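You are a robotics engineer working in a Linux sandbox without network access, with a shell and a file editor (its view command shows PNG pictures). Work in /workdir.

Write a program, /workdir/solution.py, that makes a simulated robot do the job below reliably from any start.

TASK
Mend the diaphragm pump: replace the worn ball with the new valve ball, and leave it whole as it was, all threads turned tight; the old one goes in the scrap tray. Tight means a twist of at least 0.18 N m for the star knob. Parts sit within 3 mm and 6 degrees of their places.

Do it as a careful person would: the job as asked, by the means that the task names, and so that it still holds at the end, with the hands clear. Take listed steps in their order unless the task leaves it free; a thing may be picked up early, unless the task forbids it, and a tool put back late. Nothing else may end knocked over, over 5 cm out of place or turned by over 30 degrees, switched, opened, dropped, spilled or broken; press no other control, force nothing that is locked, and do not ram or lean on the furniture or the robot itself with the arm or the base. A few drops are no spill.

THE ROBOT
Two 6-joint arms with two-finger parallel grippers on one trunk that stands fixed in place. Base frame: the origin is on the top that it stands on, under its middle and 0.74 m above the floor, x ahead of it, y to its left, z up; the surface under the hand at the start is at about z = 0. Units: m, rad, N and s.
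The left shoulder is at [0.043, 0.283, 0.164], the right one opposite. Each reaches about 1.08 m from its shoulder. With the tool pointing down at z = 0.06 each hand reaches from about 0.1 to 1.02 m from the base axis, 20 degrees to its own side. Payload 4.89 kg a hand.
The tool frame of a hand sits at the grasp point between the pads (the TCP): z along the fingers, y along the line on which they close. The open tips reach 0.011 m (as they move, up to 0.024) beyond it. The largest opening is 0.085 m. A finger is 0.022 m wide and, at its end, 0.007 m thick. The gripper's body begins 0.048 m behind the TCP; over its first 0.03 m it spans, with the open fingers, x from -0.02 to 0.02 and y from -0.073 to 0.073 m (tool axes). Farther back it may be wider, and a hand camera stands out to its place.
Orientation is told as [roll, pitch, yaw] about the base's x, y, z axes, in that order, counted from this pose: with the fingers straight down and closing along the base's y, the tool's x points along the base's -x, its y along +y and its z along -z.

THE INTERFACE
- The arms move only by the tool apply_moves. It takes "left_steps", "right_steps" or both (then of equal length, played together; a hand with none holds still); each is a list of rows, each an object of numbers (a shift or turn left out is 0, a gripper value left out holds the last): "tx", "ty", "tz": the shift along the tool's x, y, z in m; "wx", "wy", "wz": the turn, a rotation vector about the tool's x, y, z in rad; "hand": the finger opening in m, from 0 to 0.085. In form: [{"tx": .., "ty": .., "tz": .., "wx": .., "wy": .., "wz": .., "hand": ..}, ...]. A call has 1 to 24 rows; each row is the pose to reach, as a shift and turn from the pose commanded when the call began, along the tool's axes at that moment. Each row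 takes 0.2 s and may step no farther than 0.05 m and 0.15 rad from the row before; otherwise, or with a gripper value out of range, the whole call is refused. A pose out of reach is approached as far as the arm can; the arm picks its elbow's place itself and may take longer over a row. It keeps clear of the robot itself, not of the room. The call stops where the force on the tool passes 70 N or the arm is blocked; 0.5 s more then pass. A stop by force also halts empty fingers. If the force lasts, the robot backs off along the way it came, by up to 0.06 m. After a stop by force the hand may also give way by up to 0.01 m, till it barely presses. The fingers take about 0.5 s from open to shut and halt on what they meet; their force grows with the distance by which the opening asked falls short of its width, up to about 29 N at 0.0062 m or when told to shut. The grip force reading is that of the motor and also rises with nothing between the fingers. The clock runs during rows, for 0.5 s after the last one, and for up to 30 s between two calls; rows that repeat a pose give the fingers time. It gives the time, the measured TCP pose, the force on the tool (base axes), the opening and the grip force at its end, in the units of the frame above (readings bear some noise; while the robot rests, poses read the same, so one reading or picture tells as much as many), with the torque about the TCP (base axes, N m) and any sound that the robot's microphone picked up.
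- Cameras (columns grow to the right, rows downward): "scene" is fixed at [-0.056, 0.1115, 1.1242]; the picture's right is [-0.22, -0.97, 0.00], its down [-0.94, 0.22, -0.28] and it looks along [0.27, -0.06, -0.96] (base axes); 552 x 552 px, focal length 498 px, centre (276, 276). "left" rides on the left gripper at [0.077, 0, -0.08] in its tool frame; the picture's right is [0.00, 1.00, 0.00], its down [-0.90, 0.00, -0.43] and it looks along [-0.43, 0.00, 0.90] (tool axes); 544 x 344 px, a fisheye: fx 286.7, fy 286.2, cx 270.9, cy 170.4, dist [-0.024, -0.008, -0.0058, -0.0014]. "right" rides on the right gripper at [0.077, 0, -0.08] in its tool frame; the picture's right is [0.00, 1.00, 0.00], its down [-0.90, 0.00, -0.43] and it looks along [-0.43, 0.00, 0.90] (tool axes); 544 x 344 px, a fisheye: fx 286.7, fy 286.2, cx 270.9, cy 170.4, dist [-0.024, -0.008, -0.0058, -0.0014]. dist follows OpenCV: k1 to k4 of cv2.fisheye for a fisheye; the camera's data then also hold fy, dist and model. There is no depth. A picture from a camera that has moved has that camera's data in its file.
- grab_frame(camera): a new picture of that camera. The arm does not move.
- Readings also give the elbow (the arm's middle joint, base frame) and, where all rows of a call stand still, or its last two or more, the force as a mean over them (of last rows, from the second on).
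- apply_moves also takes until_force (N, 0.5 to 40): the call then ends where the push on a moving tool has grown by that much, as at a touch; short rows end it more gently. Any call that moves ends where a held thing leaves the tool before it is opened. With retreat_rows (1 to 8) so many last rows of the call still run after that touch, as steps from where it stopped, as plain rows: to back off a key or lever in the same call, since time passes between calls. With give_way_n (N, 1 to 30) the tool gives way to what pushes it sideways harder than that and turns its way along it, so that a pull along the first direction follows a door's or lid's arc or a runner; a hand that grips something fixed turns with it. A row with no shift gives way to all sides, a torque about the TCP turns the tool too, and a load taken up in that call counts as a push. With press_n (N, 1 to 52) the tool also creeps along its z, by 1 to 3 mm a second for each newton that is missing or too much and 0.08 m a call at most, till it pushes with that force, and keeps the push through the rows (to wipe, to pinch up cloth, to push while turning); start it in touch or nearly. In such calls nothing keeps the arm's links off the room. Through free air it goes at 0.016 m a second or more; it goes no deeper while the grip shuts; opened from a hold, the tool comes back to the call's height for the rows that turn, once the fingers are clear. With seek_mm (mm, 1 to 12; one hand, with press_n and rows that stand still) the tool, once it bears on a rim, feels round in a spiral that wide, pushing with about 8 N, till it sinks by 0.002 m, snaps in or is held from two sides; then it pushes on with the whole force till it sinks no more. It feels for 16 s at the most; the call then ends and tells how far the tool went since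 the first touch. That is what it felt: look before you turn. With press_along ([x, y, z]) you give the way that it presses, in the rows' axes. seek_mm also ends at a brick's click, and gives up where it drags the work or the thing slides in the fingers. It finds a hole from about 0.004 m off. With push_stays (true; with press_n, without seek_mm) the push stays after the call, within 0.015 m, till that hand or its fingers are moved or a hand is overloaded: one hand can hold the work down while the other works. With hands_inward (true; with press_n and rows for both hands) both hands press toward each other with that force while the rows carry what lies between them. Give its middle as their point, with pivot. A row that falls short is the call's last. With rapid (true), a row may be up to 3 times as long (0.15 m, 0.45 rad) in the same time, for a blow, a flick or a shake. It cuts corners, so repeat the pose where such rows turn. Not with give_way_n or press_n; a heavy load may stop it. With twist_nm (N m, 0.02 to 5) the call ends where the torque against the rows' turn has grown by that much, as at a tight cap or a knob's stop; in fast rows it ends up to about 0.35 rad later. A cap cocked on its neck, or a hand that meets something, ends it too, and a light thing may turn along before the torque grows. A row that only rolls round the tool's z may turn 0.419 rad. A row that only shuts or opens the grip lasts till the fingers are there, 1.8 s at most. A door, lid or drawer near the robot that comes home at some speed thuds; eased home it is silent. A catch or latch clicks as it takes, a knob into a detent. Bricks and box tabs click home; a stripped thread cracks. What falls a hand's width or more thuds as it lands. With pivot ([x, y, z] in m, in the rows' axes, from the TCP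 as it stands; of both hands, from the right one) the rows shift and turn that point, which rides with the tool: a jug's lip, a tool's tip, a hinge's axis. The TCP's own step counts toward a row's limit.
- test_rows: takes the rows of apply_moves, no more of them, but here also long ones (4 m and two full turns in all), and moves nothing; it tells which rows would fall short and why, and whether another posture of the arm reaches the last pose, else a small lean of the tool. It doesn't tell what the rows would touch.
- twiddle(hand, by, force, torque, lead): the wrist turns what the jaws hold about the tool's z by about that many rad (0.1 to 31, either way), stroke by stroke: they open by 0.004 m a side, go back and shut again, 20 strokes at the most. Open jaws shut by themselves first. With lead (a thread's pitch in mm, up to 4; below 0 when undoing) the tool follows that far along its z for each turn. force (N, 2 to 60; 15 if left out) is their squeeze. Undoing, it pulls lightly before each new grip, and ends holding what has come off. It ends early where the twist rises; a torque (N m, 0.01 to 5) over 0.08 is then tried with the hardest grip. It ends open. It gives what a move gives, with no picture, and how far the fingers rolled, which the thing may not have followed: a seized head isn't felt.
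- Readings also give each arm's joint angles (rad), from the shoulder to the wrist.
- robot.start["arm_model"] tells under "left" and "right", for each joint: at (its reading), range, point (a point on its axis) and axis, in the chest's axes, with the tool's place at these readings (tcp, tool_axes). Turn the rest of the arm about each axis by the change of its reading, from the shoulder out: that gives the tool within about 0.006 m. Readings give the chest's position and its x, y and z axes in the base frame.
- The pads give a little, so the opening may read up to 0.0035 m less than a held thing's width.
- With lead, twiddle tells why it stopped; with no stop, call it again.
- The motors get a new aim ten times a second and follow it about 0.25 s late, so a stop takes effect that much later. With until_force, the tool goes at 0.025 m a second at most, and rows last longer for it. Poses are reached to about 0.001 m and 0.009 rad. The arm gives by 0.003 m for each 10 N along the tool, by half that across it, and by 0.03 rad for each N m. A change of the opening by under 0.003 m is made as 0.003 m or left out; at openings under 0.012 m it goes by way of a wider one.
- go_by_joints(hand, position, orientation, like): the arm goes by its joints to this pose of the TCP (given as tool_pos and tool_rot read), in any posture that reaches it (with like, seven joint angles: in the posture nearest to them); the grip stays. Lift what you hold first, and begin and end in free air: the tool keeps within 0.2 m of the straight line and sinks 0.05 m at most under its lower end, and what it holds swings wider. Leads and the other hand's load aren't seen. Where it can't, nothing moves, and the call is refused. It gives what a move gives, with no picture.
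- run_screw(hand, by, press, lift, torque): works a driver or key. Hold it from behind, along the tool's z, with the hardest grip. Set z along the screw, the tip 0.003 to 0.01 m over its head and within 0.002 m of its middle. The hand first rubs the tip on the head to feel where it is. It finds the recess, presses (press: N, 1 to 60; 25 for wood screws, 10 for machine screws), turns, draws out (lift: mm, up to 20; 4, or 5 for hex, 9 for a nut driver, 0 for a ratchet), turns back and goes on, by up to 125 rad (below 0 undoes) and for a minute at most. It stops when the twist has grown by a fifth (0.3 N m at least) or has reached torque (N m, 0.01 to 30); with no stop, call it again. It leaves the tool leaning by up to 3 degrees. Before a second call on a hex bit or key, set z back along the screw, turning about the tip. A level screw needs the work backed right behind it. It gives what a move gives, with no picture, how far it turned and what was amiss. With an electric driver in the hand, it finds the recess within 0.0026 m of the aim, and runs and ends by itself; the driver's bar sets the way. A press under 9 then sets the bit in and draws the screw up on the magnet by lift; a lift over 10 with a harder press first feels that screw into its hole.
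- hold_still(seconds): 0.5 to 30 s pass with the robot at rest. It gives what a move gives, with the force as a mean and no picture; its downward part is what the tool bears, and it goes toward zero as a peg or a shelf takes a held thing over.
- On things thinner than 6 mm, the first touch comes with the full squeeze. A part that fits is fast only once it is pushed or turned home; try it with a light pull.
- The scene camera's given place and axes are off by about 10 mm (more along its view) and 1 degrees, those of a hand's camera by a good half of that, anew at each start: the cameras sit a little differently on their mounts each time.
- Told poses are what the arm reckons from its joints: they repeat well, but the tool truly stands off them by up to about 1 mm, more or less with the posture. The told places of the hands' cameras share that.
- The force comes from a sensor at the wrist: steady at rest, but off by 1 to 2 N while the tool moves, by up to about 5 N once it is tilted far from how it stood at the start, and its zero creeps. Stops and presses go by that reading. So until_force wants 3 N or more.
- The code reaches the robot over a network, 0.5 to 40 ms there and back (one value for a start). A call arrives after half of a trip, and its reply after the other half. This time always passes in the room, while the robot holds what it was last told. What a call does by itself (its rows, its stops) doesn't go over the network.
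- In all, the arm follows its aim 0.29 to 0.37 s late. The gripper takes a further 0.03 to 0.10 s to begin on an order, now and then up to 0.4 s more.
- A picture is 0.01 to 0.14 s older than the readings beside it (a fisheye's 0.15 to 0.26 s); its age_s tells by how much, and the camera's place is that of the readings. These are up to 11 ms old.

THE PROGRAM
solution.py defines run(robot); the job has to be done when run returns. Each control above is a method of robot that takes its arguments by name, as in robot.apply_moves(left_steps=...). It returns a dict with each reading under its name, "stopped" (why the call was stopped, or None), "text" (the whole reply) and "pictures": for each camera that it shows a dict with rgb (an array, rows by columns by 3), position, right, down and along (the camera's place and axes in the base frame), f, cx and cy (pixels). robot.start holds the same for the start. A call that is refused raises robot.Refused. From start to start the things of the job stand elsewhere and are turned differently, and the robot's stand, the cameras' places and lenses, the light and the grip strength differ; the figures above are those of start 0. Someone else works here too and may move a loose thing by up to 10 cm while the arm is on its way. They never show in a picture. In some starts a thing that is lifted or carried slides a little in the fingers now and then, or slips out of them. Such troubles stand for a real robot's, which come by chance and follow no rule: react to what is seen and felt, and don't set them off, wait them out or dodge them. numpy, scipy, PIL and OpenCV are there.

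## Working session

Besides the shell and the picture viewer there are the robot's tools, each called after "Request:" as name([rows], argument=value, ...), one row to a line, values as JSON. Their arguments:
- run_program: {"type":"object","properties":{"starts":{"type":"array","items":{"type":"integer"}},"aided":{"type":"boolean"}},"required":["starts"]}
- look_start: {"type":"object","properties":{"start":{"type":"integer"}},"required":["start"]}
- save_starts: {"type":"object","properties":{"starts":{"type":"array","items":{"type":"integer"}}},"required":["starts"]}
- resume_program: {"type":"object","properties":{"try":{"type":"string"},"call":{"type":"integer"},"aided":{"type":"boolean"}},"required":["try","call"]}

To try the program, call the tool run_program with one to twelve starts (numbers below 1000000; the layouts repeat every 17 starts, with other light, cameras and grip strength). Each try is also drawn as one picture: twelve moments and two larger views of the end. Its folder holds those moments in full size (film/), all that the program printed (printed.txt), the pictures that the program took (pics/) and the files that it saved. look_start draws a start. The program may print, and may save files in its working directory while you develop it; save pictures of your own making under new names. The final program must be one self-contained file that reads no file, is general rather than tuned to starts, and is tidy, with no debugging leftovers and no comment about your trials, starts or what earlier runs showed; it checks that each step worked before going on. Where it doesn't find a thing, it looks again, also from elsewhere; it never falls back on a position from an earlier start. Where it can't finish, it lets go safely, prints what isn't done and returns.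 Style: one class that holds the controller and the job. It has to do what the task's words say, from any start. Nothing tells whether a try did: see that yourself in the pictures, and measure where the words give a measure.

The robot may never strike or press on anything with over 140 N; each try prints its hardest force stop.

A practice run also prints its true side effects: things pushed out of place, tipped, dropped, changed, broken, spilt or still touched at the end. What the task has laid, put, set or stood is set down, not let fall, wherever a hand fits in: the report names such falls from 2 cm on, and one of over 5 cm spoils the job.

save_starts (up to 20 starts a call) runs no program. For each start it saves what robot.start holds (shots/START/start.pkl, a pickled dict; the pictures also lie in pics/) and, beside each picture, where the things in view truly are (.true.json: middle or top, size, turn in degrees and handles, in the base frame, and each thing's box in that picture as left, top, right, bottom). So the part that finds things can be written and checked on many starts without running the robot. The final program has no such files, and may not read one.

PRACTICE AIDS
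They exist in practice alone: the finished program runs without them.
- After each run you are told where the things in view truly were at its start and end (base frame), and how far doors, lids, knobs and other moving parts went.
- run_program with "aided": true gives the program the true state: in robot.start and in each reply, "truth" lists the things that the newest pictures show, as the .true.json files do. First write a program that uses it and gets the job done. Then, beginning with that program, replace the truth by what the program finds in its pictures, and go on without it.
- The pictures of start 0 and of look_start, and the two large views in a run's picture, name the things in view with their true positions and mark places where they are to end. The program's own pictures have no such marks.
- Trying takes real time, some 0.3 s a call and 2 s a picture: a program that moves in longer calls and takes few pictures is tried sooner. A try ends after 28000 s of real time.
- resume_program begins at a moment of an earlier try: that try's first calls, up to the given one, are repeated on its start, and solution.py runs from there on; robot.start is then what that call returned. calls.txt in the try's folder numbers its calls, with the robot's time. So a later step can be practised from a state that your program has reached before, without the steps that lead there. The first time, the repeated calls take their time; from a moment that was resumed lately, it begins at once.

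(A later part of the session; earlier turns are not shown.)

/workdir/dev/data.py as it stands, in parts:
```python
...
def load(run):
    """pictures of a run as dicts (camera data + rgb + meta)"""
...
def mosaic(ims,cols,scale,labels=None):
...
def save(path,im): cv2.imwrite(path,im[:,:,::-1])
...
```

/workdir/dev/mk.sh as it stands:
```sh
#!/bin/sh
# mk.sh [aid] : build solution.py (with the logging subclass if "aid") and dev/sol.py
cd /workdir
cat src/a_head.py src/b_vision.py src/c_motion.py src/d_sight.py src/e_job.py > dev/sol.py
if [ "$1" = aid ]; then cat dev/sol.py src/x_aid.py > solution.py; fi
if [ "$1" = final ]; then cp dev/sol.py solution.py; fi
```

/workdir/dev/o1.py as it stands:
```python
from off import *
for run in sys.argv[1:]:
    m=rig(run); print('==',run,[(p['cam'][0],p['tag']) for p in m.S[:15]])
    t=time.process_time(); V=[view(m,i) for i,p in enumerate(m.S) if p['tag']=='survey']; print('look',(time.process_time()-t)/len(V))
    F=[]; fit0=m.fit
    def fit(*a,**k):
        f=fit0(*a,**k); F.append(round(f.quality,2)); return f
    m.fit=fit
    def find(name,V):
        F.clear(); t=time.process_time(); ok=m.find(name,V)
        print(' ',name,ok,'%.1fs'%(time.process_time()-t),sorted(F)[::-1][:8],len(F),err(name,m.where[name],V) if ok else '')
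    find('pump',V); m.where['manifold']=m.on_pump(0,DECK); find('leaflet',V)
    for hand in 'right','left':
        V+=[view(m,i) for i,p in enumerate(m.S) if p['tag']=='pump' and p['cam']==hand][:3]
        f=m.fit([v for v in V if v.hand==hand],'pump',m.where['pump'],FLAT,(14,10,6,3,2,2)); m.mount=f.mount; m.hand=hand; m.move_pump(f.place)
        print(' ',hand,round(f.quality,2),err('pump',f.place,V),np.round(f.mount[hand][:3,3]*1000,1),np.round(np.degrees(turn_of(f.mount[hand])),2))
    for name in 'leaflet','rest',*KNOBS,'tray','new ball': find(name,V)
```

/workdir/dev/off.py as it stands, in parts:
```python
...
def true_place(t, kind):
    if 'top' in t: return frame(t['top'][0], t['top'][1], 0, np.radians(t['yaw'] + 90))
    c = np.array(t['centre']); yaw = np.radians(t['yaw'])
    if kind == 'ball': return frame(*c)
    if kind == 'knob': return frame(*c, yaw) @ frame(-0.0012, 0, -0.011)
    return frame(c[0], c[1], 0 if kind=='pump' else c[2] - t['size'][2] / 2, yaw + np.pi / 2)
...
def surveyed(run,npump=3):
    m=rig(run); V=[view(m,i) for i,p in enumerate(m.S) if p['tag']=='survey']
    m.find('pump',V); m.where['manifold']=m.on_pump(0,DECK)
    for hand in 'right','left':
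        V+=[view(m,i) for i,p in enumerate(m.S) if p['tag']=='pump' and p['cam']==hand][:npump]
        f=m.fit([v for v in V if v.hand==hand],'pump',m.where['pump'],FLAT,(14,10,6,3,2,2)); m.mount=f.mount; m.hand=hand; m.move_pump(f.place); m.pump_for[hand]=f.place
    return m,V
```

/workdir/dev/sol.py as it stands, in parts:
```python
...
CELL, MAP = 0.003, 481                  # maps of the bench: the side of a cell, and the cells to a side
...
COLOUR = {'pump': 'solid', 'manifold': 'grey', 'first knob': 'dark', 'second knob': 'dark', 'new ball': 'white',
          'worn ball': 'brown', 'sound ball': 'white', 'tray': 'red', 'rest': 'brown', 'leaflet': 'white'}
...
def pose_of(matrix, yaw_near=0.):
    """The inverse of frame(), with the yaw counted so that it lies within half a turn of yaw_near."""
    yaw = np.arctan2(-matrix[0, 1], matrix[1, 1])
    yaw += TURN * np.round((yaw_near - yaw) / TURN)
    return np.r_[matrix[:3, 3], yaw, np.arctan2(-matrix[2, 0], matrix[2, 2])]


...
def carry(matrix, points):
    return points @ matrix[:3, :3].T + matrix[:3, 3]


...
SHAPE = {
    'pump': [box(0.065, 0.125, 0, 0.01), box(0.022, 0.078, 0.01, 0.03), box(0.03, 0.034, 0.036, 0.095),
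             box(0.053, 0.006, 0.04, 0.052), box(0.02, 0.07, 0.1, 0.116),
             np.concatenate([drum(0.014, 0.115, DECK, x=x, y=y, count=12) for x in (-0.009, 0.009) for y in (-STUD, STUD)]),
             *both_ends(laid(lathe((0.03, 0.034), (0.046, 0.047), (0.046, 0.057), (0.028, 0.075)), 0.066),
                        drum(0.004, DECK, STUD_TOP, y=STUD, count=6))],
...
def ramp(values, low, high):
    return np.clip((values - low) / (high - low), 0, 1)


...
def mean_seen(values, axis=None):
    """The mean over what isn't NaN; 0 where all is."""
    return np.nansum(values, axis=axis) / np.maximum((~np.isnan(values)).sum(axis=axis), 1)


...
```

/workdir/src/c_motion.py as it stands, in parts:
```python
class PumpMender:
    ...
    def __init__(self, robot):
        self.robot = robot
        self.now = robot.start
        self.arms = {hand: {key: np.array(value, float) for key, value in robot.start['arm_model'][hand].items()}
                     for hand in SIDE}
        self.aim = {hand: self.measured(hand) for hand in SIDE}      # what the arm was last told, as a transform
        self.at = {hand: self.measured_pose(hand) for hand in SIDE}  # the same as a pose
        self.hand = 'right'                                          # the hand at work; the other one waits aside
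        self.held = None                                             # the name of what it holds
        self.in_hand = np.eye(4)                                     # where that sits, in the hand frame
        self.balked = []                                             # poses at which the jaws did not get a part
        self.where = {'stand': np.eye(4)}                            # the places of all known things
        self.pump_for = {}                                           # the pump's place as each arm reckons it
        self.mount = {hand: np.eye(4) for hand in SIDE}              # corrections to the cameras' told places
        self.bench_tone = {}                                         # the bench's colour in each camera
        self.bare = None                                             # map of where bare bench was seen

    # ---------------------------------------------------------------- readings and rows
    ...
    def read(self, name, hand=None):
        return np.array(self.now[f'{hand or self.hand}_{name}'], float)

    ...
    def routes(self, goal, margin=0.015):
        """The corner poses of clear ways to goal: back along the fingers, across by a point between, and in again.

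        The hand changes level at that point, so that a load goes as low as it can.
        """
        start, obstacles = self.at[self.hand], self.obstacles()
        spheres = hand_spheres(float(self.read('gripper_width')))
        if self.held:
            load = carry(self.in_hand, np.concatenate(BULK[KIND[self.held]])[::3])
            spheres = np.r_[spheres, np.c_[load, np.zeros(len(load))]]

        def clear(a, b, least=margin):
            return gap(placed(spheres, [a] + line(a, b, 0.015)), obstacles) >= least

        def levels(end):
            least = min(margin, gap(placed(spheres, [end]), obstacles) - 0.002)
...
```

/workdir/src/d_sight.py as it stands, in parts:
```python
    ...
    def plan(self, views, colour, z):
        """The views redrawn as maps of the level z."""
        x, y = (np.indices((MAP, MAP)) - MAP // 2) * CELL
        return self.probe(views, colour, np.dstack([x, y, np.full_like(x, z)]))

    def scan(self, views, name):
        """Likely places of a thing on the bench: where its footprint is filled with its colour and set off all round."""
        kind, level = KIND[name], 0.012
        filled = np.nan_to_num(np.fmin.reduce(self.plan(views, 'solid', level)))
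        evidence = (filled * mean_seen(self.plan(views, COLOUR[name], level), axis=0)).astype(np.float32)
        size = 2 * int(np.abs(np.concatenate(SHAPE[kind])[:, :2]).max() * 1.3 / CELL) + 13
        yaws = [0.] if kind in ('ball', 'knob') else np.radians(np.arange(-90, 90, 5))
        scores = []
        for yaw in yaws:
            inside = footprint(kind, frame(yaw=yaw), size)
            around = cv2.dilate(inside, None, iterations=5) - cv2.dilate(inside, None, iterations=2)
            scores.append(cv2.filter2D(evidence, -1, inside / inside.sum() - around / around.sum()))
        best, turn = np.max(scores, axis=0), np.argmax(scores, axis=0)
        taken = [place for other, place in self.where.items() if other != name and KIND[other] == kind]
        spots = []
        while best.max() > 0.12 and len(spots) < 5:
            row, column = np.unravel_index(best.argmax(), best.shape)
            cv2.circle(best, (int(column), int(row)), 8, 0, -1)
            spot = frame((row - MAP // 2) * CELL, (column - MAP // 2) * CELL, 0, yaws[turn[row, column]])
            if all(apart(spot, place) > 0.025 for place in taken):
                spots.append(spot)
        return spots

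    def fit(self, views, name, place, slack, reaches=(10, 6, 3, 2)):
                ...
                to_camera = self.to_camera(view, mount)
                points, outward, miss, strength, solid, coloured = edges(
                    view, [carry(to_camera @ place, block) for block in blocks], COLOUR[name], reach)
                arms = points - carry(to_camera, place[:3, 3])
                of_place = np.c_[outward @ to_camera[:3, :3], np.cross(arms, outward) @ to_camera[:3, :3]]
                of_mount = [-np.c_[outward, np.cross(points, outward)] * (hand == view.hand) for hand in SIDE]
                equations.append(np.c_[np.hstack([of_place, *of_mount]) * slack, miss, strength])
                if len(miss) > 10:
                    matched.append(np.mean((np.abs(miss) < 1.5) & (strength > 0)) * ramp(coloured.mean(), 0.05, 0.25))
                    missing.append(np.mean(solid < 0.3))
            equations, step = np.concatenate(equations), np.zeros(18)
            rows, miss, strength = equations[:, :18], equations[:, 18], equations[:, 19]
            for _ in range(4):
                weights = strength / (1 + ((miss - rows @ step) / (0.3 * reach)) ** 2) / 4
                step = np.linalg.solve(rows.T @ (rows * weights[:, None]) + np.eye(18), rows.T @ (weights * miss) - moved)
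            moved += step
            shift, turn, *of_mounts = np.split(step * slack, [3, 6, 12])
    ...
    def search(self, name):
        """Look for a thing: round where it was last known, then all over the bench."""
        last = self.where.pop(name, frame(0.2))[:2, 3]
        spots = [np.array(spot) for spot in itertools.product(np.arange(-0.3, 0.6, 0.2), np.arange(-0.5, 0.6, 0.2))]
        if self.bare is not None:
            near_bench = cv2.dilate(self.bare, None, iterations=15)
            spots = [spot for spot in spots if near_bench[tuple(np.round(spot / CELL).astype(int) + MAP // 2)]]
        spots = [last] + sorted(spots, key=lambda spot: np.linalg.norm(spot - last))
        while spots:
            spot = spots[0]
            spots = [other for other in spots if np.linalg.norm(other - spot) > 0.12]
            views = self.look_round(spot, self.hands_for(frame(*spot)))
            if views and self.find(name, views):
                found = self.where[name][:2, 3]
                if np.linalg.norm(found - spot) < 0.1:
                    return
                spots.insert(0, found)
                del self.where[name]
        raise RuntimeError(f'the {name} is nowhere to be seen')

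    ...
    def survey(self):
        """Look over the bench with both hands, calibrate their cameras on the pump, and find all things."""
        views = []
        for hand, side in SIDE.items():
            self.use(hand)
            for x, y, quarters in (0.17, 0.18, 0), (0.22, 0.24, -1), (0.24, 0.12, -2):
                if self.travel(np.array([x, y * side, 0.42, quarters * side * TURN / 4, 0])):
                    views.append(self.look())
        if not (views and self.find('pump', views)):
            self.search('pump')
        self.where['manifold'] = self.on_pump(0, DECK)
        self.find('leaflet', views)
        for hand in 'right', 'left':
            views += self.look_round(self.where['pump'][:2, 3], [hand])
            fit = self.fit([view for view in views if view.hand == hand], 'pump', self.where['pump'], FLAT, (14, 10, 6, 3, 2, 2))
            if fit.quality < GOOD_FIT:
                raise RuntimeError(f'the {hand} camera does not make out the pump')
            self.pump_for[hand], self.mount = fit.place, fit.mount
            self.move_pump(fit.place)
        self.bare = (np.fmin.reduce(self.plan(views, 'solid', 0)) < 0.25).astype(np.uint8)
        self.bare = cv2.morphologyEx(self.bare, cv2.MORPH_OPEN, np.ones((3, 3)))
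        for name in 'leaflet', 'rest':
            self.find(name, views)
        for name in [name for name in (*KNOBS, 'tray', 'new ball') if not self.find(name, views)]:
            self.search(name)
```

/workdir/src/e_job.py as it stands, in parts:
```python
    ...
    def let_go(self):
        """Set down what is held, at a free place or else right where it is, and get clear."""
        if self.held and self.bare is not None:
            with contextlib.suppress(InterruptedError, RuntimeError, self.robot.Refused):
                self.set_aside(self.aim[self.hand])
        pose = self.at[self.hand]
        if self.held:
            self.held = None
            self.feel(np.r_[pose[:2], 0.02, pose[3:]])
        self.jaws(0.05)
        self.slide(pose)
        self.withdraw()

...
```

View /workdir/v/a.png

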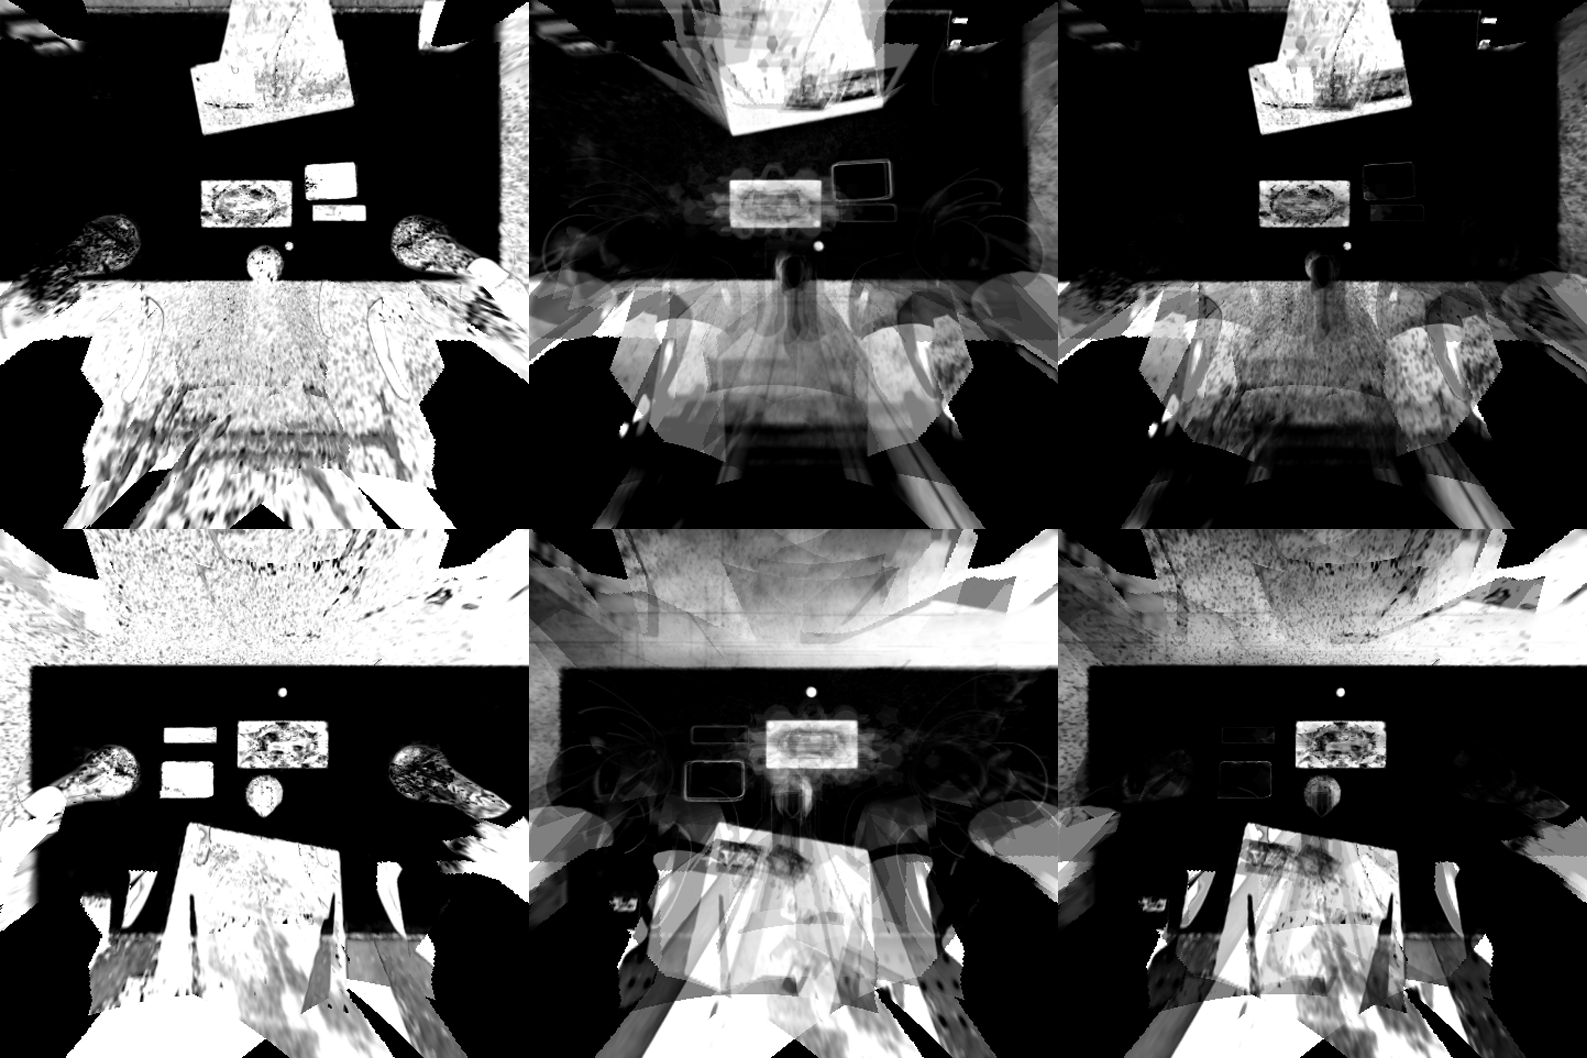

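```bash
cd /workdir; python3 - <<'EOF'
import re
p='src/d_sight.py'; s=open(p).read()
s=s.replace("""        filled = np.nan_to_num(np.fmin.reduce(self.plan(views, 'solid', level)))
        evidence = (filled * mean_seen(self.plan(views, COLOUR[name], level), axis=0)).astype(np.float32)
""","""        filled = np.nan_to_num(np.fmin.reduce(self.plan(views, 'solid', level))) * self.bench
        evidence = (filled * mean_seen(self.plan(views, COLOUR[name], level), axis=0)).astype(np.float32)
""")
s=s.replace("""    def scan(self, views, name):""","""    def map_bench(self, views):
        \"\"\"Mark where any view shows bare bench; the bench as a whole is the hull of its largest bare stretch.\"\"\"
        bare = (np.fmin.reduce(self.plan(views, 'solid', 0)) < 0.25).astype(np.uint8)
        self.bare = cv2.morphologyEx(bare, cv2.MORPH_OPEN, np.ones((3, 3)))
        stretches, _ = cv2.findContours(cv2.morphologyEx(bare, cv2.MORPH_OPEN, np.ones((13, 13))),
                                        cv2.RETR_EXTERNAL, cv2.CHAIN_APPROX_SIMPLE)
        if not stretches:
            raise RuntimeError('the cameras do not show the bench')
        self.bench = cv2.fillConvexPoly(np.zeros_like(bare), cv2.convexHull(max(stretches, key=cv2.contourArea)), 1)
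        self.bare &= self.bench

    def scan(self, views, name):""")
s=s.replace("while best.max() > 0.12 and len(spots) < 5:","while best.max() > 0.12 and len(spots) < (12 if kind == 'ball' else 5):")
s=s.replace("cv2.circle(best, (int(column), int(row)), 8, 0, -1)","cv2.circle(best, (int(column), int(row)), max(8, size // 8), 0, -1)")
s=s.replace("matched.append(np.mean((np.abs(miss) < 1.5) & (strength > 0)) * ramp(coloured.mean(), 0.05, 0.25))",
"matched.append(np.mean((np.abs(miss) < 1.5) * ramp(strength, 0.2, 0.5)) * ramp(coloured.mean(), 0.05, 0.25))")
s=s.replace("""        if not (views and self.find('pump', views)):
            self.search('pump')""","""        if not views:
            raise RuntimeError('no hand gets over the bench')
        self.map_bench(views)
        if not self.find('pump', views):
            self.search('pump')""")
s=s.replace("""        self.bare = (np.fmin.reduce(self.plan(views, 'solid', 0)) < 0.25).astype(np.uint8)
        self.bare = cv2.morphologyEx(self.bare, cv2.MORPH_OPEN, np.ones((3, 3)))
""","""        self.map_bench(views)
""")
s=s.replace("""        spots = [np.array(spot) for spot in itertools.product(np.arange(-0.3, 0.6, 0.2), np.arange(-0.5, 0.6, 0.2))]
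        if self.bare is not None:
            near_bench = cv2.dilate(self.bare, None, iterations=15)
            spots = [spot for spot in spots if near_bench[tuple(np.round(spot / CELL).astype(int) + MAP // 2)]]
""","""        spots = (np.argwhere(self.bench[20::55, 20::55]) * 55 + 20 - MAP // 2) * CELL
""")
open(p,'w').write(s)
p='src/c_motion.py'; s=open(p).read()
s=s.replace("""        self.bare = None                                             # map of where bare bench was seen
""","""        self.bench = self.bare = np.zeros((MAP, MAP), np.uint8)      # maps of the bench, and of where it is bare
""")
open(p,'w').write(s)
p='src/e_job.py'; s=open(p).read()
s=s.replace("if self.held and self.bare is not None:","if self.held:")
open(p,'w').write(s)
p='dev/off.py'; s=open(p).read()
s=s.replace("    m.find('pump',V); m.where","    m.map_bench(V); m.find('pump',V); m.where").replace("    return m,V","    m.map_bench(V)\n    return m,V")
open(p,'w').write(s)
p='dev/o1.py'; s=open(p).read()
s=s.replace("    find('pump',V);","    m.map_bench(V); find('pump',V);").replace("    for name in 'leaflet','rest'","    m.map_bench(V)\n    for name in 'leaflet','rest'").replace("F.append(round(f.quality,2))","F.append(round(float(f.quality),2))")
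s=s.replace("print('==',run,[(p['cam'][0],p['tag']) for p in m.S[:15]])","print('==',run)")
open(p,'w').write(s)
EOF
dev/mk.sh; cd dev; python3 o1.py 015_start1 015_start3 015_start4 015_start6; python3 -c "
import pickle
S=pickle.load(open('/workdir/runs/011_start8/shots.pkl','rb')); print(len(S),S[0].keys(),[ (p.get('tag'),p.get('hand'),p.get('cam')) for p in S])"
```

```text
== 015_start1
look 0.022155346333333326
  pump True 1.6s [0.88, 0.14, 0.12, -0.61, -0.63] 5 d(mm) [-0.8  0.7  0. ] dyaw 0.1 tilt 0/0
  leaflet True 1.5s [0.95, 0.48, 0.38, 0.22, 0.16, -0.01, -0.08, -0.17] 10 d(mm) [-1.2  1.3 -0.5] dyaw -0.2 tilt 0/0
  right 0.85 d(mm) [-0.   0.3  0. ] dyaw 0.1 tilt 0/0 [-2.4  2.6 -0.3] [0.18 0.36 0.35]
  left 0.88 d(mm) [-0.3  0.9  0. ] dyaw 0.2 tilt 0/0 [-4.6  2.1 -2.1] [-0.47  0.28 -0.88]
  leaflet True 2.5s [0.95, 0.44, 0.15, 0.13, 0.03, -0.87, -0.88, -0.91] 10 d(mm) [ 0.2  0.5 -0.5] dyaw -0.1 tilt 0/0
  rest True 1.1s [0.93, 0.93, 0.93, 0.15, 0.13] 5 d(mm) [-0.4  0.6  0. ] dyaw 0.2 tilt 0/0
  first knob True 0.3s [0.86, 0.86, 0.86, 0.2] 4 d(mm) [-0.6  0.3 -1.1] dyaw -0.1 tilt 0/0
  second knob True 0.3s [0.56, 0.55, 0.55, 0.06] 4 d(mm) [-0.3  0.6 -1.1] dyaw 1.1 tilt 0/0
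  tray True 1.2s [0.94, 0.93, 0.93, 0.76, -0.08] 5 d(mm) [-0.5  0.4  0. ] dyaw -0.3 tilt 0/None
  new ball True 0.8s [1.0, 1.0, 0.53, 0.5, 0.48, 0.46, 0.42, 0.41] 15 d(mm) [-0.1  1.3 -0.4] dyaw 0.0 tilt 0/0
== 015_start3
look 0.015548517166666423
  pump True 1.1s [0.82, 0.19, 0.15, 0.14, -0.42] 5 d(mm) [-1.2 -0.4  0. ] dyaw 0.2 tilt 0/0
  leaflet True 1.1s [0.79, 0.57, 0.26, 0.22, 0.1, 0.09, 0.06, -0.09] 10 no truth
  right 0.8 d(mm) [-0.8  0.1  0. ] dyaw 0.1 tilt 0/0 [-3.  -9.9  6.5] [0.51 0.73 0.54]
  left 0.8 d(mm) [-1.7 -0.5  0. ] dyaw 0.1 tilt 0/0 [ 6.   5.5 -6.5] [ 0.34 -0.22  0.08]
  leaflet True 1.7s [0.78, 0.52, 0.07, 0.06, 0.03, -0.07, -0.07, -0.21] 10 d(mm) [-3.7 -0.5 -0.5] dyaw 0.4 tilt 0/0
  rest True 1.1s [0.94, 0.94, 0.94, 0.2, -0.28] 5 d(mm) [-1.  -0.7  0. ] dyaw 0.1 tilt 0/0
  first knob True 0.3s [0.63, 0.63, 0.63, 0.07] 4 d(mm) [-1.1 -0.7 -0.4] dyaw -0.2 tilt 0/0
  second knob True 0.3s [0.84, 0.83, 0.83, 0.2] 4 d(mm) [-1.   0.4 -1. ] dyaw 0.2 tilt 0/0
  tray True 1.2s [0.91, 0.91, 0.9, 0.9, 0.13] 5 d(mm) [-1.   0.5  0. ] dyaw -0.6 tilt 0/None
  new ball True 0.8s [1.0, 1.0, 0.48, 0.48, 0.47, 0.44, 0.43, 0.3] 15 d(mm) [-0.7 -0.8 -0.4] dyaw 0.0 tilt 0/0
== 015_start4
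look 0.016362696500000478
  pump True 1.1s [0.87, 0.54, 0.14, -0.32, -0.61] 5 d(mm) [ 0.2 -0.7  0. ] dyaw 0.2 tilt 0/0
  leaflet True 1.1s [0.99, 0.76, 0.2, 0.12, -0.13, -0.19, -0.83, -0.88] 10 d(mm) [ 1.6  0.2 -0.5] dyaw -0.3 tilt 0/0
  right 0.85 d(mm) [-0.2 -0.5  0. ] dyaw 0.1 tilt 0/0 [-6.   4.5 -1.5] [-0.07 -0.02  0.22]
  left 0.85 d(mm) [ 0.5 -0.6  0. ] dyaw 0.1 tilt 0/0 [-3.6 -0.8 -8.1] [-0.18  0.26  0.36]
  leaflet True 1.9s [0.99, 0.75, -0.04, -0.08, -0.2, -0.21, -0.93, -0.93] 10 d(mm) [ 2.4  1.2 -0.5] dyaw -0.5 tilt 0/0
  rest True 1.1s [0.96, 0.96, 0.96, 0.19, 0.15] 5 d(mm) [ 0.2 -0.5  0. ] dyaw 0.1 tilt 0/0
  first knob True 0.3s [0.75, 0.74, 0.74, 0.23] 4 d(mm) [-0.2 -1.1 -0.6] dyaw -0.7 tilt 0/0
  second knob True 0.3s [0.51, 0.51, 0.5, 0.11] 4 d(mm) [ 0.3 -0.4 -0.5] dyaw 0.4 tilt 0/0
  tray True 1.3s [0.85, 0.84, 0.8, -0.03, -0.1] 5 d(mm) [ 1.  -2.4  0. ] dyaw 0.5 tilt 0/None
  new ball True 0.8s [1.0, 1.0, 0.55, 0.53, 0.5, 0.49, 0.48, 0.46] 15 d(mm) [-0.3 -1.2 -0.4] dyaw 0.0 tilt 0/0
== 015_start6
look 0.014466955666666337
  pump True 1.1s [0.84, 0.14, 0.07, -0.07, -0.54] 5 d(mm) [0.7 0.5 0. ] dyaw 0.0 tilt 0/0
  leaflet True 1.1s [0.97, 0.51, -0.06, -0.07, -0.08, -0.12, -0.36, -0.61] 10 d(mm) [ 3.6  1.8 -0.5] dyaw -0.0 tilt 0/0
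  right 0.86 d(mm) [ 0.1 -0.   0. ] dyaw 0.1 tilt 0/0 [-1.2  6.4  0.1] [-0.08  0.39  0.26]
  left 0.86 d(mm) [0.6 0.9 0. ] dyaw 0.0 tilt 0/0 [1.2 0.1 5.1] [0.48 0.37 0.01]
  leaflet True 1.8s [0.96, 0.5, 0.07, -0.13, -0.78, -0.81, -0.83, -0.88] 10 d(mm) [ 3.7  0.1 -0.5] dyaw -0.0 tilt 0/0
  rest True 1.1s [0.94, 0.93, 0.91, 0.16, 0.13] 5 d(mm) [ 0.3 -0.   0. ] dyaw 0.1 tilt 0/0
  first knob True 0.3s [0.84, 0.83, 0.82, 0.12] 4 d(mm) [ 0.   0.4 -0.7] dyaw -0.4 tilt 0/0
  second knob True 0.3s [0.53, 0.51, 0.51, 0.05] 4 d(mm) [ 0.3  0.6 -0.5] dyaw -0.1 tilt 0/0
  tray True 1.3s [0.96, 0.96, 0.96, 0.66, 0.04] 5 d(mm) [ 0.7 -0.4  0. ] dyaw 0.3 tilt 0/None
  new ball True 0.8s [1.0, 1.0, 0.57, 0.48, 0.46, 0.44, 0.4, 0.39] 15 d(mm) [ 0.3 -0.9 -0.4] dyaw 0.0 tilt 0/0
12 dict_keys(['position', 'right', 'down', 'along', 'f', 'cx', 'cy', 'fy', 'dist', 'model', 'age_s', 'rgb', 'tag', 'cam', 'truth', 'read']) [('s0', None, 'left'), ('s1', None, 'left'), ('s2', None, 'left'), ('c0', None, 'left'), ('c1', None, 'left'), ('c2', None, 'left'), ('s0', None, 'right'), ('s1', None, 'right'), ('s2', None, 'right'), ('c0', None, 'right'), ('c1', None, 'right'), ('c2', None, 'right')]
```

```bash
cd /workdir/dev; python3 - <<'EOF'
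p='off.py'; s=open(p).read()
s=s.replace("m.n=n\n","m.n=n\n    for p in m.S: p['tag']={'s':'survey','c':'pump'}[p['tag'][0]] if re.fullmatch('[sc]\\\\d',p['tag']) else p['tag']\n")
open(p,'w').write(s)
EOF
(python3 o1.py 011_start1 011_start3 011_start4 011_start5 011_start6 > ../v/o1a.txt 2>&1 &  python3 o1.py 011_start8 011_start11 011_start12 011_start15 011_start16 > ../v/o1b.txt 2>&1; wait); cat ../v/o1a.txt ../v/o1b.txt | grep -v look | sed 's/, [-0-9.]*, [-0-9.]*, [-0-9.]*, [-0-9.]*\] /] /' | cut -c1-130
```

```text
== 011_start1
  pump True 1.6s [0.88] 5 d(mm) [-0.9  0.5  0. ] dyaw 0.0 tilt 0/0
  leaflet True 1.5s [0.91, 0.48, 0.4, 0.24] 10 d(mm) [-1.3  0.9 -0.5] dyaw -0.2 tilt 0/0
  right 0.87 d(mm) [0.3 0.3 0. ] dyaw 0.0 tilt 0/0 [-2.3  2.4 -0.2] [0.15 0.32 0.41]
  left 0.88 d(mm) [-0.4  0.8  0. ] dyaw 0.0 tilt 0/0 [-4.5  1.9 -2.4] [-0.5   0.24 -0.79]
  leaflet True 2.6s [0.94, 0.46, 0.12, 0.02] 10 d(mm) [ 0.3 -0.2 -0.5] dyaw -0.1 tilt 0/0
  rest True 1.5s [0.95] 5 d(mm) [-0.6  0.5  0. ] dyaw 0.1 tilt 0/0
  first knob True 0.4s [0.87, 0.87, 0.87, 0.18] 4 d(mm) [-0.4  0.3 -1.1] dyaw 0.1 tilt 0/0
  second knob True 0.4s [0.5, 0.49, 0.49, 0.05] 4 d(mm) [-0.5  0.3 -1.3] dyaw 0.3 tilt 0/0
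  tray True 1.7s [0.93] 5 d(mm) [-0.5  0.3  0. ] dyaw 0.0 tilt 0/None
  new ball True 1.1s [1.0, 1.0, 0.55, 0.52] 15 d(mm) [-0.1  1.1 -0.4] dyaw 0.0 tilt 0/0
== 011_start3
  pump True 1.5s [0.81] 5 d(mm) [-1.2 -0.3  0. ] dyaw 0.2 tilt 0/0
  leaflet True 1.3s [0.78, 0.57, 0.25, 0.22] 10 no truth
  right 0.83 d(mm) [-0.6  0.2  0. ] dyaw -0.1 tilt 0/0 [ -2.8 -10.    6.6] [0.51 0.69 0.67]
  left 0.84 d(mm) [-1.6 -0.6  0. ] dyaw 0.1 tilt 0/0 [ 6.   5.  -6.7] [ 0.23 -0.22  0.09]
  leaflet True 1.5s [0.76, 0.52, 0.05, 0.04] 10 d(mm) [-3.6  0.3 -0.5] dyaw 0.4 tilt 0/0
  rest True 1.0s [0.96] 5 d(mm) [-0.7 -0.7  0. ] dyaw 0.1 tilt 0/0
  first knob True 0.3s [0.54, 0.5, 0.5, 0.04] 4 d(mm) [-0.9 -0.7 -0.4] dyaw -0.0 tilt 0/0
  second knob True 0.3s [0.83, 0.83, 0.83, 0.19] 4 d(mm) [-1.1  0.2 -1.2] dyaw 0.2 tilt 0/0
  tray True 1.2s [0.92] 5 d(mm) [-0.7  0.6  0. ] dyaw -0.1 tilt 0/None
  new ball True 0.8s [1.0, 1.0, 0.53, 0.5] 15 d(mm) [-0.6 -1.  -0.4] dyaw 0.0 tilt 0/0
== 011_start4
  pump True 1.7s [0.86] 5 d(mm) [-0.1 -0.8  0. ] dyaw 0.2 tilt 0/0
  leaflet True 1.3s [0.98, 0.74, 0.3, 0.24] 10 d(mm) [ 1.3  0.5 -0.5] dyaw -0.2 tilt 0/0
  right 0.86 d(mm) [-0.2 -0.5  0. ] dyaw 0.2 tilt 0/0 [-5.7  4.2 -1.5] [-0.12 -0.08  0.18]
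  left 0.85 d(mm) [ 0.4 -0.5  0. ] dyaw 0.2 tilt 0/0 [-3.3 -0.9 -8.2] [-0.2   0.22  0.32]
  leaflet True 1.7s [0.97, 0.63, 0.22, 0.16] 10 d(mm) [ 2.5  1.5 -0.5] dyaw -0.4 tilt 0/0
  rest True 1.1s [0.95] 5 d(mm) [ 0.4 -0.4  0. ] dyaw 0.1 tilt 0/0
  first knob True 0.3s [0.83, 0.81, 0.81, 0.15] 4 d(mm) [-0.4 -1.  -0.7] dyaw 0.5 tilt 0/0
  second knob True 0.3s [0.52, 0.5, 0.5, 0.09] 4 d(mm) [ 0.3 -0.5 -0.6] dyaw 1.1 tilt 0/0
  tray True 1.2s [0.86] 5 d(mm) [ 1.3 -2.1  0. ] dyaw 0.4 tilt 0/None
  new ball True 0.8s [1.0, 1.0, 0.57, 0.54] 15 d(mm) [-0.2 -1.2 -0.4] dyaw 0.0 tilt 0/0
== 011_start5
  pump True 1.1s [0.83] 5 d(mm) [1.3 0.8 0. ] dyaw -0.1 tilt 0/0
  leaflet True 1.1s [0.92, 0.5, 0.45, 0.33] 10 d(mm) [ 3.9  0.7 -0.5] dyaw 0.0 tilt 0/0
  right 0.83 d(mm) [0.6 0.8 0. ] dyaw 0.1 tilt 0/0 [-0.8  1.1  3. ] [-0.15  0.1  -0.54]
  left 0.83 d(mm) [1.5 0.5 0. ] dyaw 0.0 tilt 0/0 [ 2.9  1.1 -4.6] [-0.1   0.25 -0.23]
  leaflet True 1.7s [0.98, 0.62, 0.38, 0.34] 10 d(mm) [ 4.3  2.2 -0.5] dyaw 0.1 tilt 0/0
  rest True 1.0s [0.92] 5 d(mm) [0.8 0.3 0. ] dyaw 0.1 tilt 0/0
  first knob True 0.3s [0.82, 0.82, 0.82, 0.2] 4 d(mm) [ 0.8  0.2 -0.2] dyaw -0.3 tilt 0/0
  second knob True 0.3s [0.44, 0.44, 0.43, 0.05] 4 d(mm) [ 1.   0.3 -0.5] dyaw 0.5 tilt 0/0
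  tray True 1.2s [0.88] 5 d(mm) [0.7 0.4 0. ] dyaw 0.2 tilt 0/None
  new ball True 0.8s [1.0, 1.0, 0.55, 0.54] 15 d(mm) [ 0.   1.1 -0.4] dyaw 0.0 tilt 0/0
== 011_start6
  pump True 1.0s [0.84] 5 d(mm) [0.3 0.5 0. ] dyaw 0.0 tilt 0/0
  leaflet True 1.0s [0.92, 0.37, -0.05, -0.05] 10 d(mm) [ 3.5  2.3 -0.5] dyaw -0.1 tilt 0/0
  right 0.83 d(mm) [ 0.  -0.1  0. ] dyaw 0.2 tilt 0/0 [-1.3  6.7  0.2] [-0.08  0.43  0.25]
  left 0.86 d(mm) [0.5 0.8 0. ] dyaw 0.1 tilt 0/0 [1.  0.2 5.2] [ 0.48  0.39 -0.05]
  leaflet True 1.6s [0.94, 0.41, 0.06, -0.1] 10 d(mm) [ 3.5  0.4 -0.5] dyaw -0.1 tilt 0/0
  rest True 1.0s [0.95] 5 d(mm) [0.3 0.2 0. ] dyaw 0.1 tilt 0/0
  first knob True 0.3s [0.84, 0.84, 0.84, 0.12] 4 d(mm) [ 0.   0.3 -0.6] dyaw -0.1 tilt 0/0
  second knob True 0.3s [0.51, 0.5, 0.48, 0.12] 4 d(mm) [ 0.2  0.4 -0.6] dyaw 0.5 tilt 0/0
  tray True 1.2s [0.95] 5 d(mm) [ 0.4 -0.1  0. ] dyaw 0.2 tilt 0/None
  new ball True 0.8s [1.0, 1.0, 0.56, 0.48] 15 d(mm) [ 0.4 -0.9 -0.4] dyaw 0.0 tilt 0/0
== 011_start8
  pump True 1.7s [0.79] 5 d(mm) [-1.5  0.4  0. ] dyaw 0.1 tilt 0/0
  leaflet False 1.5s [0.05, 0.05, 0.01, 0.0] 10 
  right 0.83 d(mm) [-1.1  0.6  0. ] dyaw -0.0 tilt 0/0 [ 0.4 -1.7  6.6] [ 0.2   0.41 -0.35]
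  left 0.8 d(mm) [-1.  -0.2  0. ] dyaw 0.1 tilt 0/0 [-3.9 -0.9 -2.6] [-0.26  0.01  0.02]
  leaflet False 2.5s [0.04, 0.01, -0.01, -0.02] 10 
  rest True 1.5s [0.93] 5 d(mm) [-0.5 -0.4  0. ] dyaw 0.1 tilt 0/0
  first knob True 0.5s [0.59, 0.59, 0.58, 0.31] 4 d(mm) [-0.8 -0.  -0.8] dyaw -0.4 tilt 0/0
  second knob True 0.5s [0.81, 0.81, 0.79, 0.16] 4 d(mm) [-0.7  0.5 -0.9] dyaw -0.5 tilt 0/0
  tray True 1.7s [0.91] 5 d(mm) [-0.2  0.8  0. ] dyaw -0.6 tilt 0/None
  new ball True 1.3s [1.0, 1.0, 0.49, 0.48] 15 d(mm) [-0.4 -0.1 -0.4] dyaw 0.0 tilt 0/0
== 011_start11
  pump True 1.5s [0.8] 5 d(mm) [ 0.6 -1.7  0. ] dyaw 0.1 tilt 0/0
  leaflet True 1.4s [0.73, 0.23, 0.1, 0.06] 10 no truth
  right 0.85 d(mm) [ 0.8 -0.7  0. ] dyaw 0.1 tilt 0/0 [ 0.   0.8 -8.7] [-0.11  0.59  0.04]
  left 0.84 d(mm) [ 0.2 -1.7  0. ] dyaw 0.0 tilt 0/0 [-5.5  2.6 -3.1] [-0.41  0.64 -0.04]
  leaflet True 1.6s [0.44, 0.27, -0.01, -0.02] 10 d(mm) [ -8.7 -46.9  -0.5] dyaw -0.1 tilt 0/0
  rest True 1.1s [0.94] 5 d(mm) [ 1.1 -2.5  0. ] dyaw 0.2 tilt 0/0
  first knob True 0.3s [0.64, 0.64, 0.64, 0.15] 4 d(mm) [ 0.6 -1.5 -1. ] dyaw 0.6 tilt 0/0
  second knob True 0.3s [0.83, 0.83, 0.83, 0.1] 4 d(mm) [ 0.4 -0.9 -1.2] dyaw 0.4 tilt 0/0
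  tray True 1.4s [0.93] 5 d(mm) [ 1.2 -0.7  0. ] dyaw -0.5 tilt 0/None
  new ball True 1.2s [1.0, 1.0, 0.51, 0.51] 15 d(mm) [ 1.  -1.4 -0.4] dyaw 0.0 tilt 0/0
== 011_start12
  pump True 1.2s [0.87] 5 d(mm) [-0.  0.  0.] dyaw -0.1 tilt 0/0
  leaflet True 1.2s [0.97, 0.42, 0.39, 0.12] 10 d(mm) [ 0.7 -1.7 -0.5] dyaw -0.4 tilt 0/0
  right 0.87 d(mm) [ 0.2 -0.3  0. ] dyaw -0.2 tilt 0/0 [2.2 6.2 0.7] [-0.21  0.06  0.39]
  left 0.85 d(mm) [0.8 0.7 0. ] dyaw 0.1 tilt 0/0 [ 7.4 -0.9  4.5] [0.97 0.16 0.1 ]
  leaflet True 2.3s [0.95, 0.56, 0.39, 0.23] 10 d(mm) [ 2.  -1.3 -0.5] dyaw -0.2 tilt 0/0
  rest True 1.4s [0.95] 5 d(mm) [-0.7 -0.1  0. ] dyaw -0.2 tilt 0/0
  first knob True 0.3s [0.84, 0.83, 0.82, 0.16] 4 d(mm) [ 0.3 -0.2 -0.8] dyaw 0.2 tilt 0/0
  second knob True 0.4s [0.54, 0.53, 0.52, 0.04] 4 d(mm) [ 0.7  0.4 -1.1] dyaw -1.4 tilt 0/0
  tray True 1.6s [0.93] 5 d(mm) [ 0.6 -0.9  0. ] dyaw -0.1 tilt 0/None
  new ball True 1.1s [1.0, 1.0, 0.54, 0.5] 15 d(mm) [ 0.1  0.  -0.4] dyaw 0.0 tilt 0/0
== 011_start15
  pump True 1.5s [0.78] 5 d(mm) [-0.4 -0.2  0. ] dyaw 0.2 tilt 0/0
  leaflet False 1.4s [0.18, 0.15, 0.08, 0.03] 10 
  right 0.81 d(mm) [0.3 0.2 0. ] dyaw 0.1 tilt 0/0 [ 1.7 -7.  10. ] [ 0.32 -0.37  0.2 ]
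  left 0.82 d(mm) [-0.3 -0.7  0. ] dyaw 0.1 tilt 0/0 [-1.  -0.2  0.3] [-0.1  -0.06 -0.19]
  leaflet True 2.3s [0.78, 0.45, 0.14, 0.07] 10 d(mm) [-3.   0.6 -0.5] dyaw -0.5 tilt 0/0
  rest True 1.4s [0.93] 5 d(mm) [ 0.2 -0.8  0. ] dyaw 0.2 tilt 0/0
  first knob True 0.4s [0.63, 0.63, 0.6, 0.19] 4 d(mm) [ 0.1 -0.8 -0.4] dyaw -0.7 tilt 0/0
  second knob True 0.4s [0.83, 0.82, 0.81, 0.2] 4 d(mm) [ 0.1  0.1 -1. ] dyaw -0.1 tilt 0/0
  tray True 1.5s [0.9] 5 d(mm) [0.1 1.3 0. ] dyaw 0.2 tilt 0/None
  new ball True 1.1s [1.0, 1.0, 0.53, 0.51] 15 d(mm) [ 0.3 -0.9 -0.4] dyaw 0.0 tilt 0/0
== 011_start16
  pump True 1.4s [0.87] 5 d(mm) [0.4 0.6 0. ] dyaw 0.1 tilt 0/0
  leaflet True 1.0s [0.91, 0.73, 0.11, -0.2] 10 d(mm) [ 0.7  0.5 -0.5] dyaw 0.4 tilt 0/0
  right 0.86 d(mm) [0.2 0.6 0. ] dyaw 0.2 tilt 0/0 [-3.8 10.   3.9] [-0.53  0.53 -0.09]
  left 0.87 d(mm) [0.3 0.8 0. ] dyaw 0.1 tilt 0/0 [-3.9  1.2  3.4] [-0.13  0.59  0.35]
  leaflet True 1.7s [0.96, 0.61, -0.07, -0.14] 10 d(mm) [ 1.9  0.3 -0.5] dyaw 0.2 tilt 0/0
  rest True 1.0s [0.95] 5 d(mm) [0.1 0.7 0. ] dyaw 0.1 tilt 0/0
  first knob True 0.3s [0.83, 0.83, 0.83, 0.15] 4 d(mm) [ 0.   0.4 -0.9] dyaw -0.4 tilt 0/0
  second knob True 0.3s [0.47, 0.47, 0.47, 0.07] 4 d(mm) [ 0.1  0.6 -0.8] dyaw 0.6 tilt 0/0
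  tray True 1.1s [0.9] 5 d(mm) [ 0.5 -0.4  0. ] dyaw 0.3 tilt 0/None
  new ball True 0.8s [1.0, 1.0, 0.52, 0.5] 15 d(mm) [ 0.3  0.4 -0.4] dyaw 0.0 tilt 0/0
```

```bash
cd /workdir/dev; cat > o2.py <<'EOF'
from off import *
ims=[]
for run in ('011_start8','011_start11','011_start15'):
    m,V=surveyed(run)
    t=[t for v in V for t in v.p['truth'] if t['name']=='leaflet']; print(t[:1])
    print([np.round(pose_of(s)[[0,1,3]],3) for s in m.scan(V,'leaflet')])
    filled=np.nan_to_num(np.fmin.reduce(m.plan(V,'solid',0.012)))*m.bench; col=mean_seen(m.plan(V,'white',0.012),axis=0)
    f2=np.nan_to_num(np.fmin.reduce(m.plan(V,'solid',0.15)))
    for a in (m.bench*0.3+filled*0.7,filled*col,f2):
        im=np.dstack([(a*255).astype(np.uint8)]*3)
        if t:
            c=carry(true_place(t[0],'leaflet'),SHAPE['leaflet'][0])[:,1::-1]/CELL+MAP//2
            cv2.polylines(im,[cv2.convexHull(c.astype(np.int32))],True,(255,0,0))
        ims.append(im[::-1,::-1])
save('../v/a.png',mosaic(ims,3,0.9))
EOF
python3 o2.py
```

```text
[{'name': 'leaflet', 'centre': [-0.201, -0.042, 0.133], 'size': [0.42, 0.193, 0.265], 'yaw': 80.0, 'tilt': 0, 'foot_top_z': [0.0, 0.265]}]
[array([-0.297, -0.084,  0.   ]), array([-0.3  , -0.168,  0.   ]), array([-0.228, -0.171, -1.309]), array([-0.3  , -0.012,  0.   ]), array([-0.255,  0.045, -1.047])]
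[{'name': 'leaflet', 'centre': [-0.201, -0.112, 0.133], 'size': [0.42, 0.193, 0.265], 'yaw': 81.0, 'tilt': 0, 'foot_top_z': [0.0, 0.265]}]
[array([-0.297, -0.177,  0.   ]), array([-0.297, -0.102,  0.   ]), array([-0.285, -0.279, -1.309]), array([-0.21 , -0.261, -1.396]), array([-0.21 , -0.171, -0.175])]
[{'name': 'leaflet', 'centre': [-0.232, -0.064, 0.133], 'size': [0.42, 0.193, 0.265], 'yaw': 98.0, 'tilt': 0, 'foot_top_z': [0.0, 0.265]}]
[array([-0.294, -0.162,  0.087]), array([-0.297, -0.078,  0.087]), array([-0.237, -0.219, -0.873]), array([-0.225, -0.066,  0.175]), array([-0.186, -0.168, -1.309])]
```

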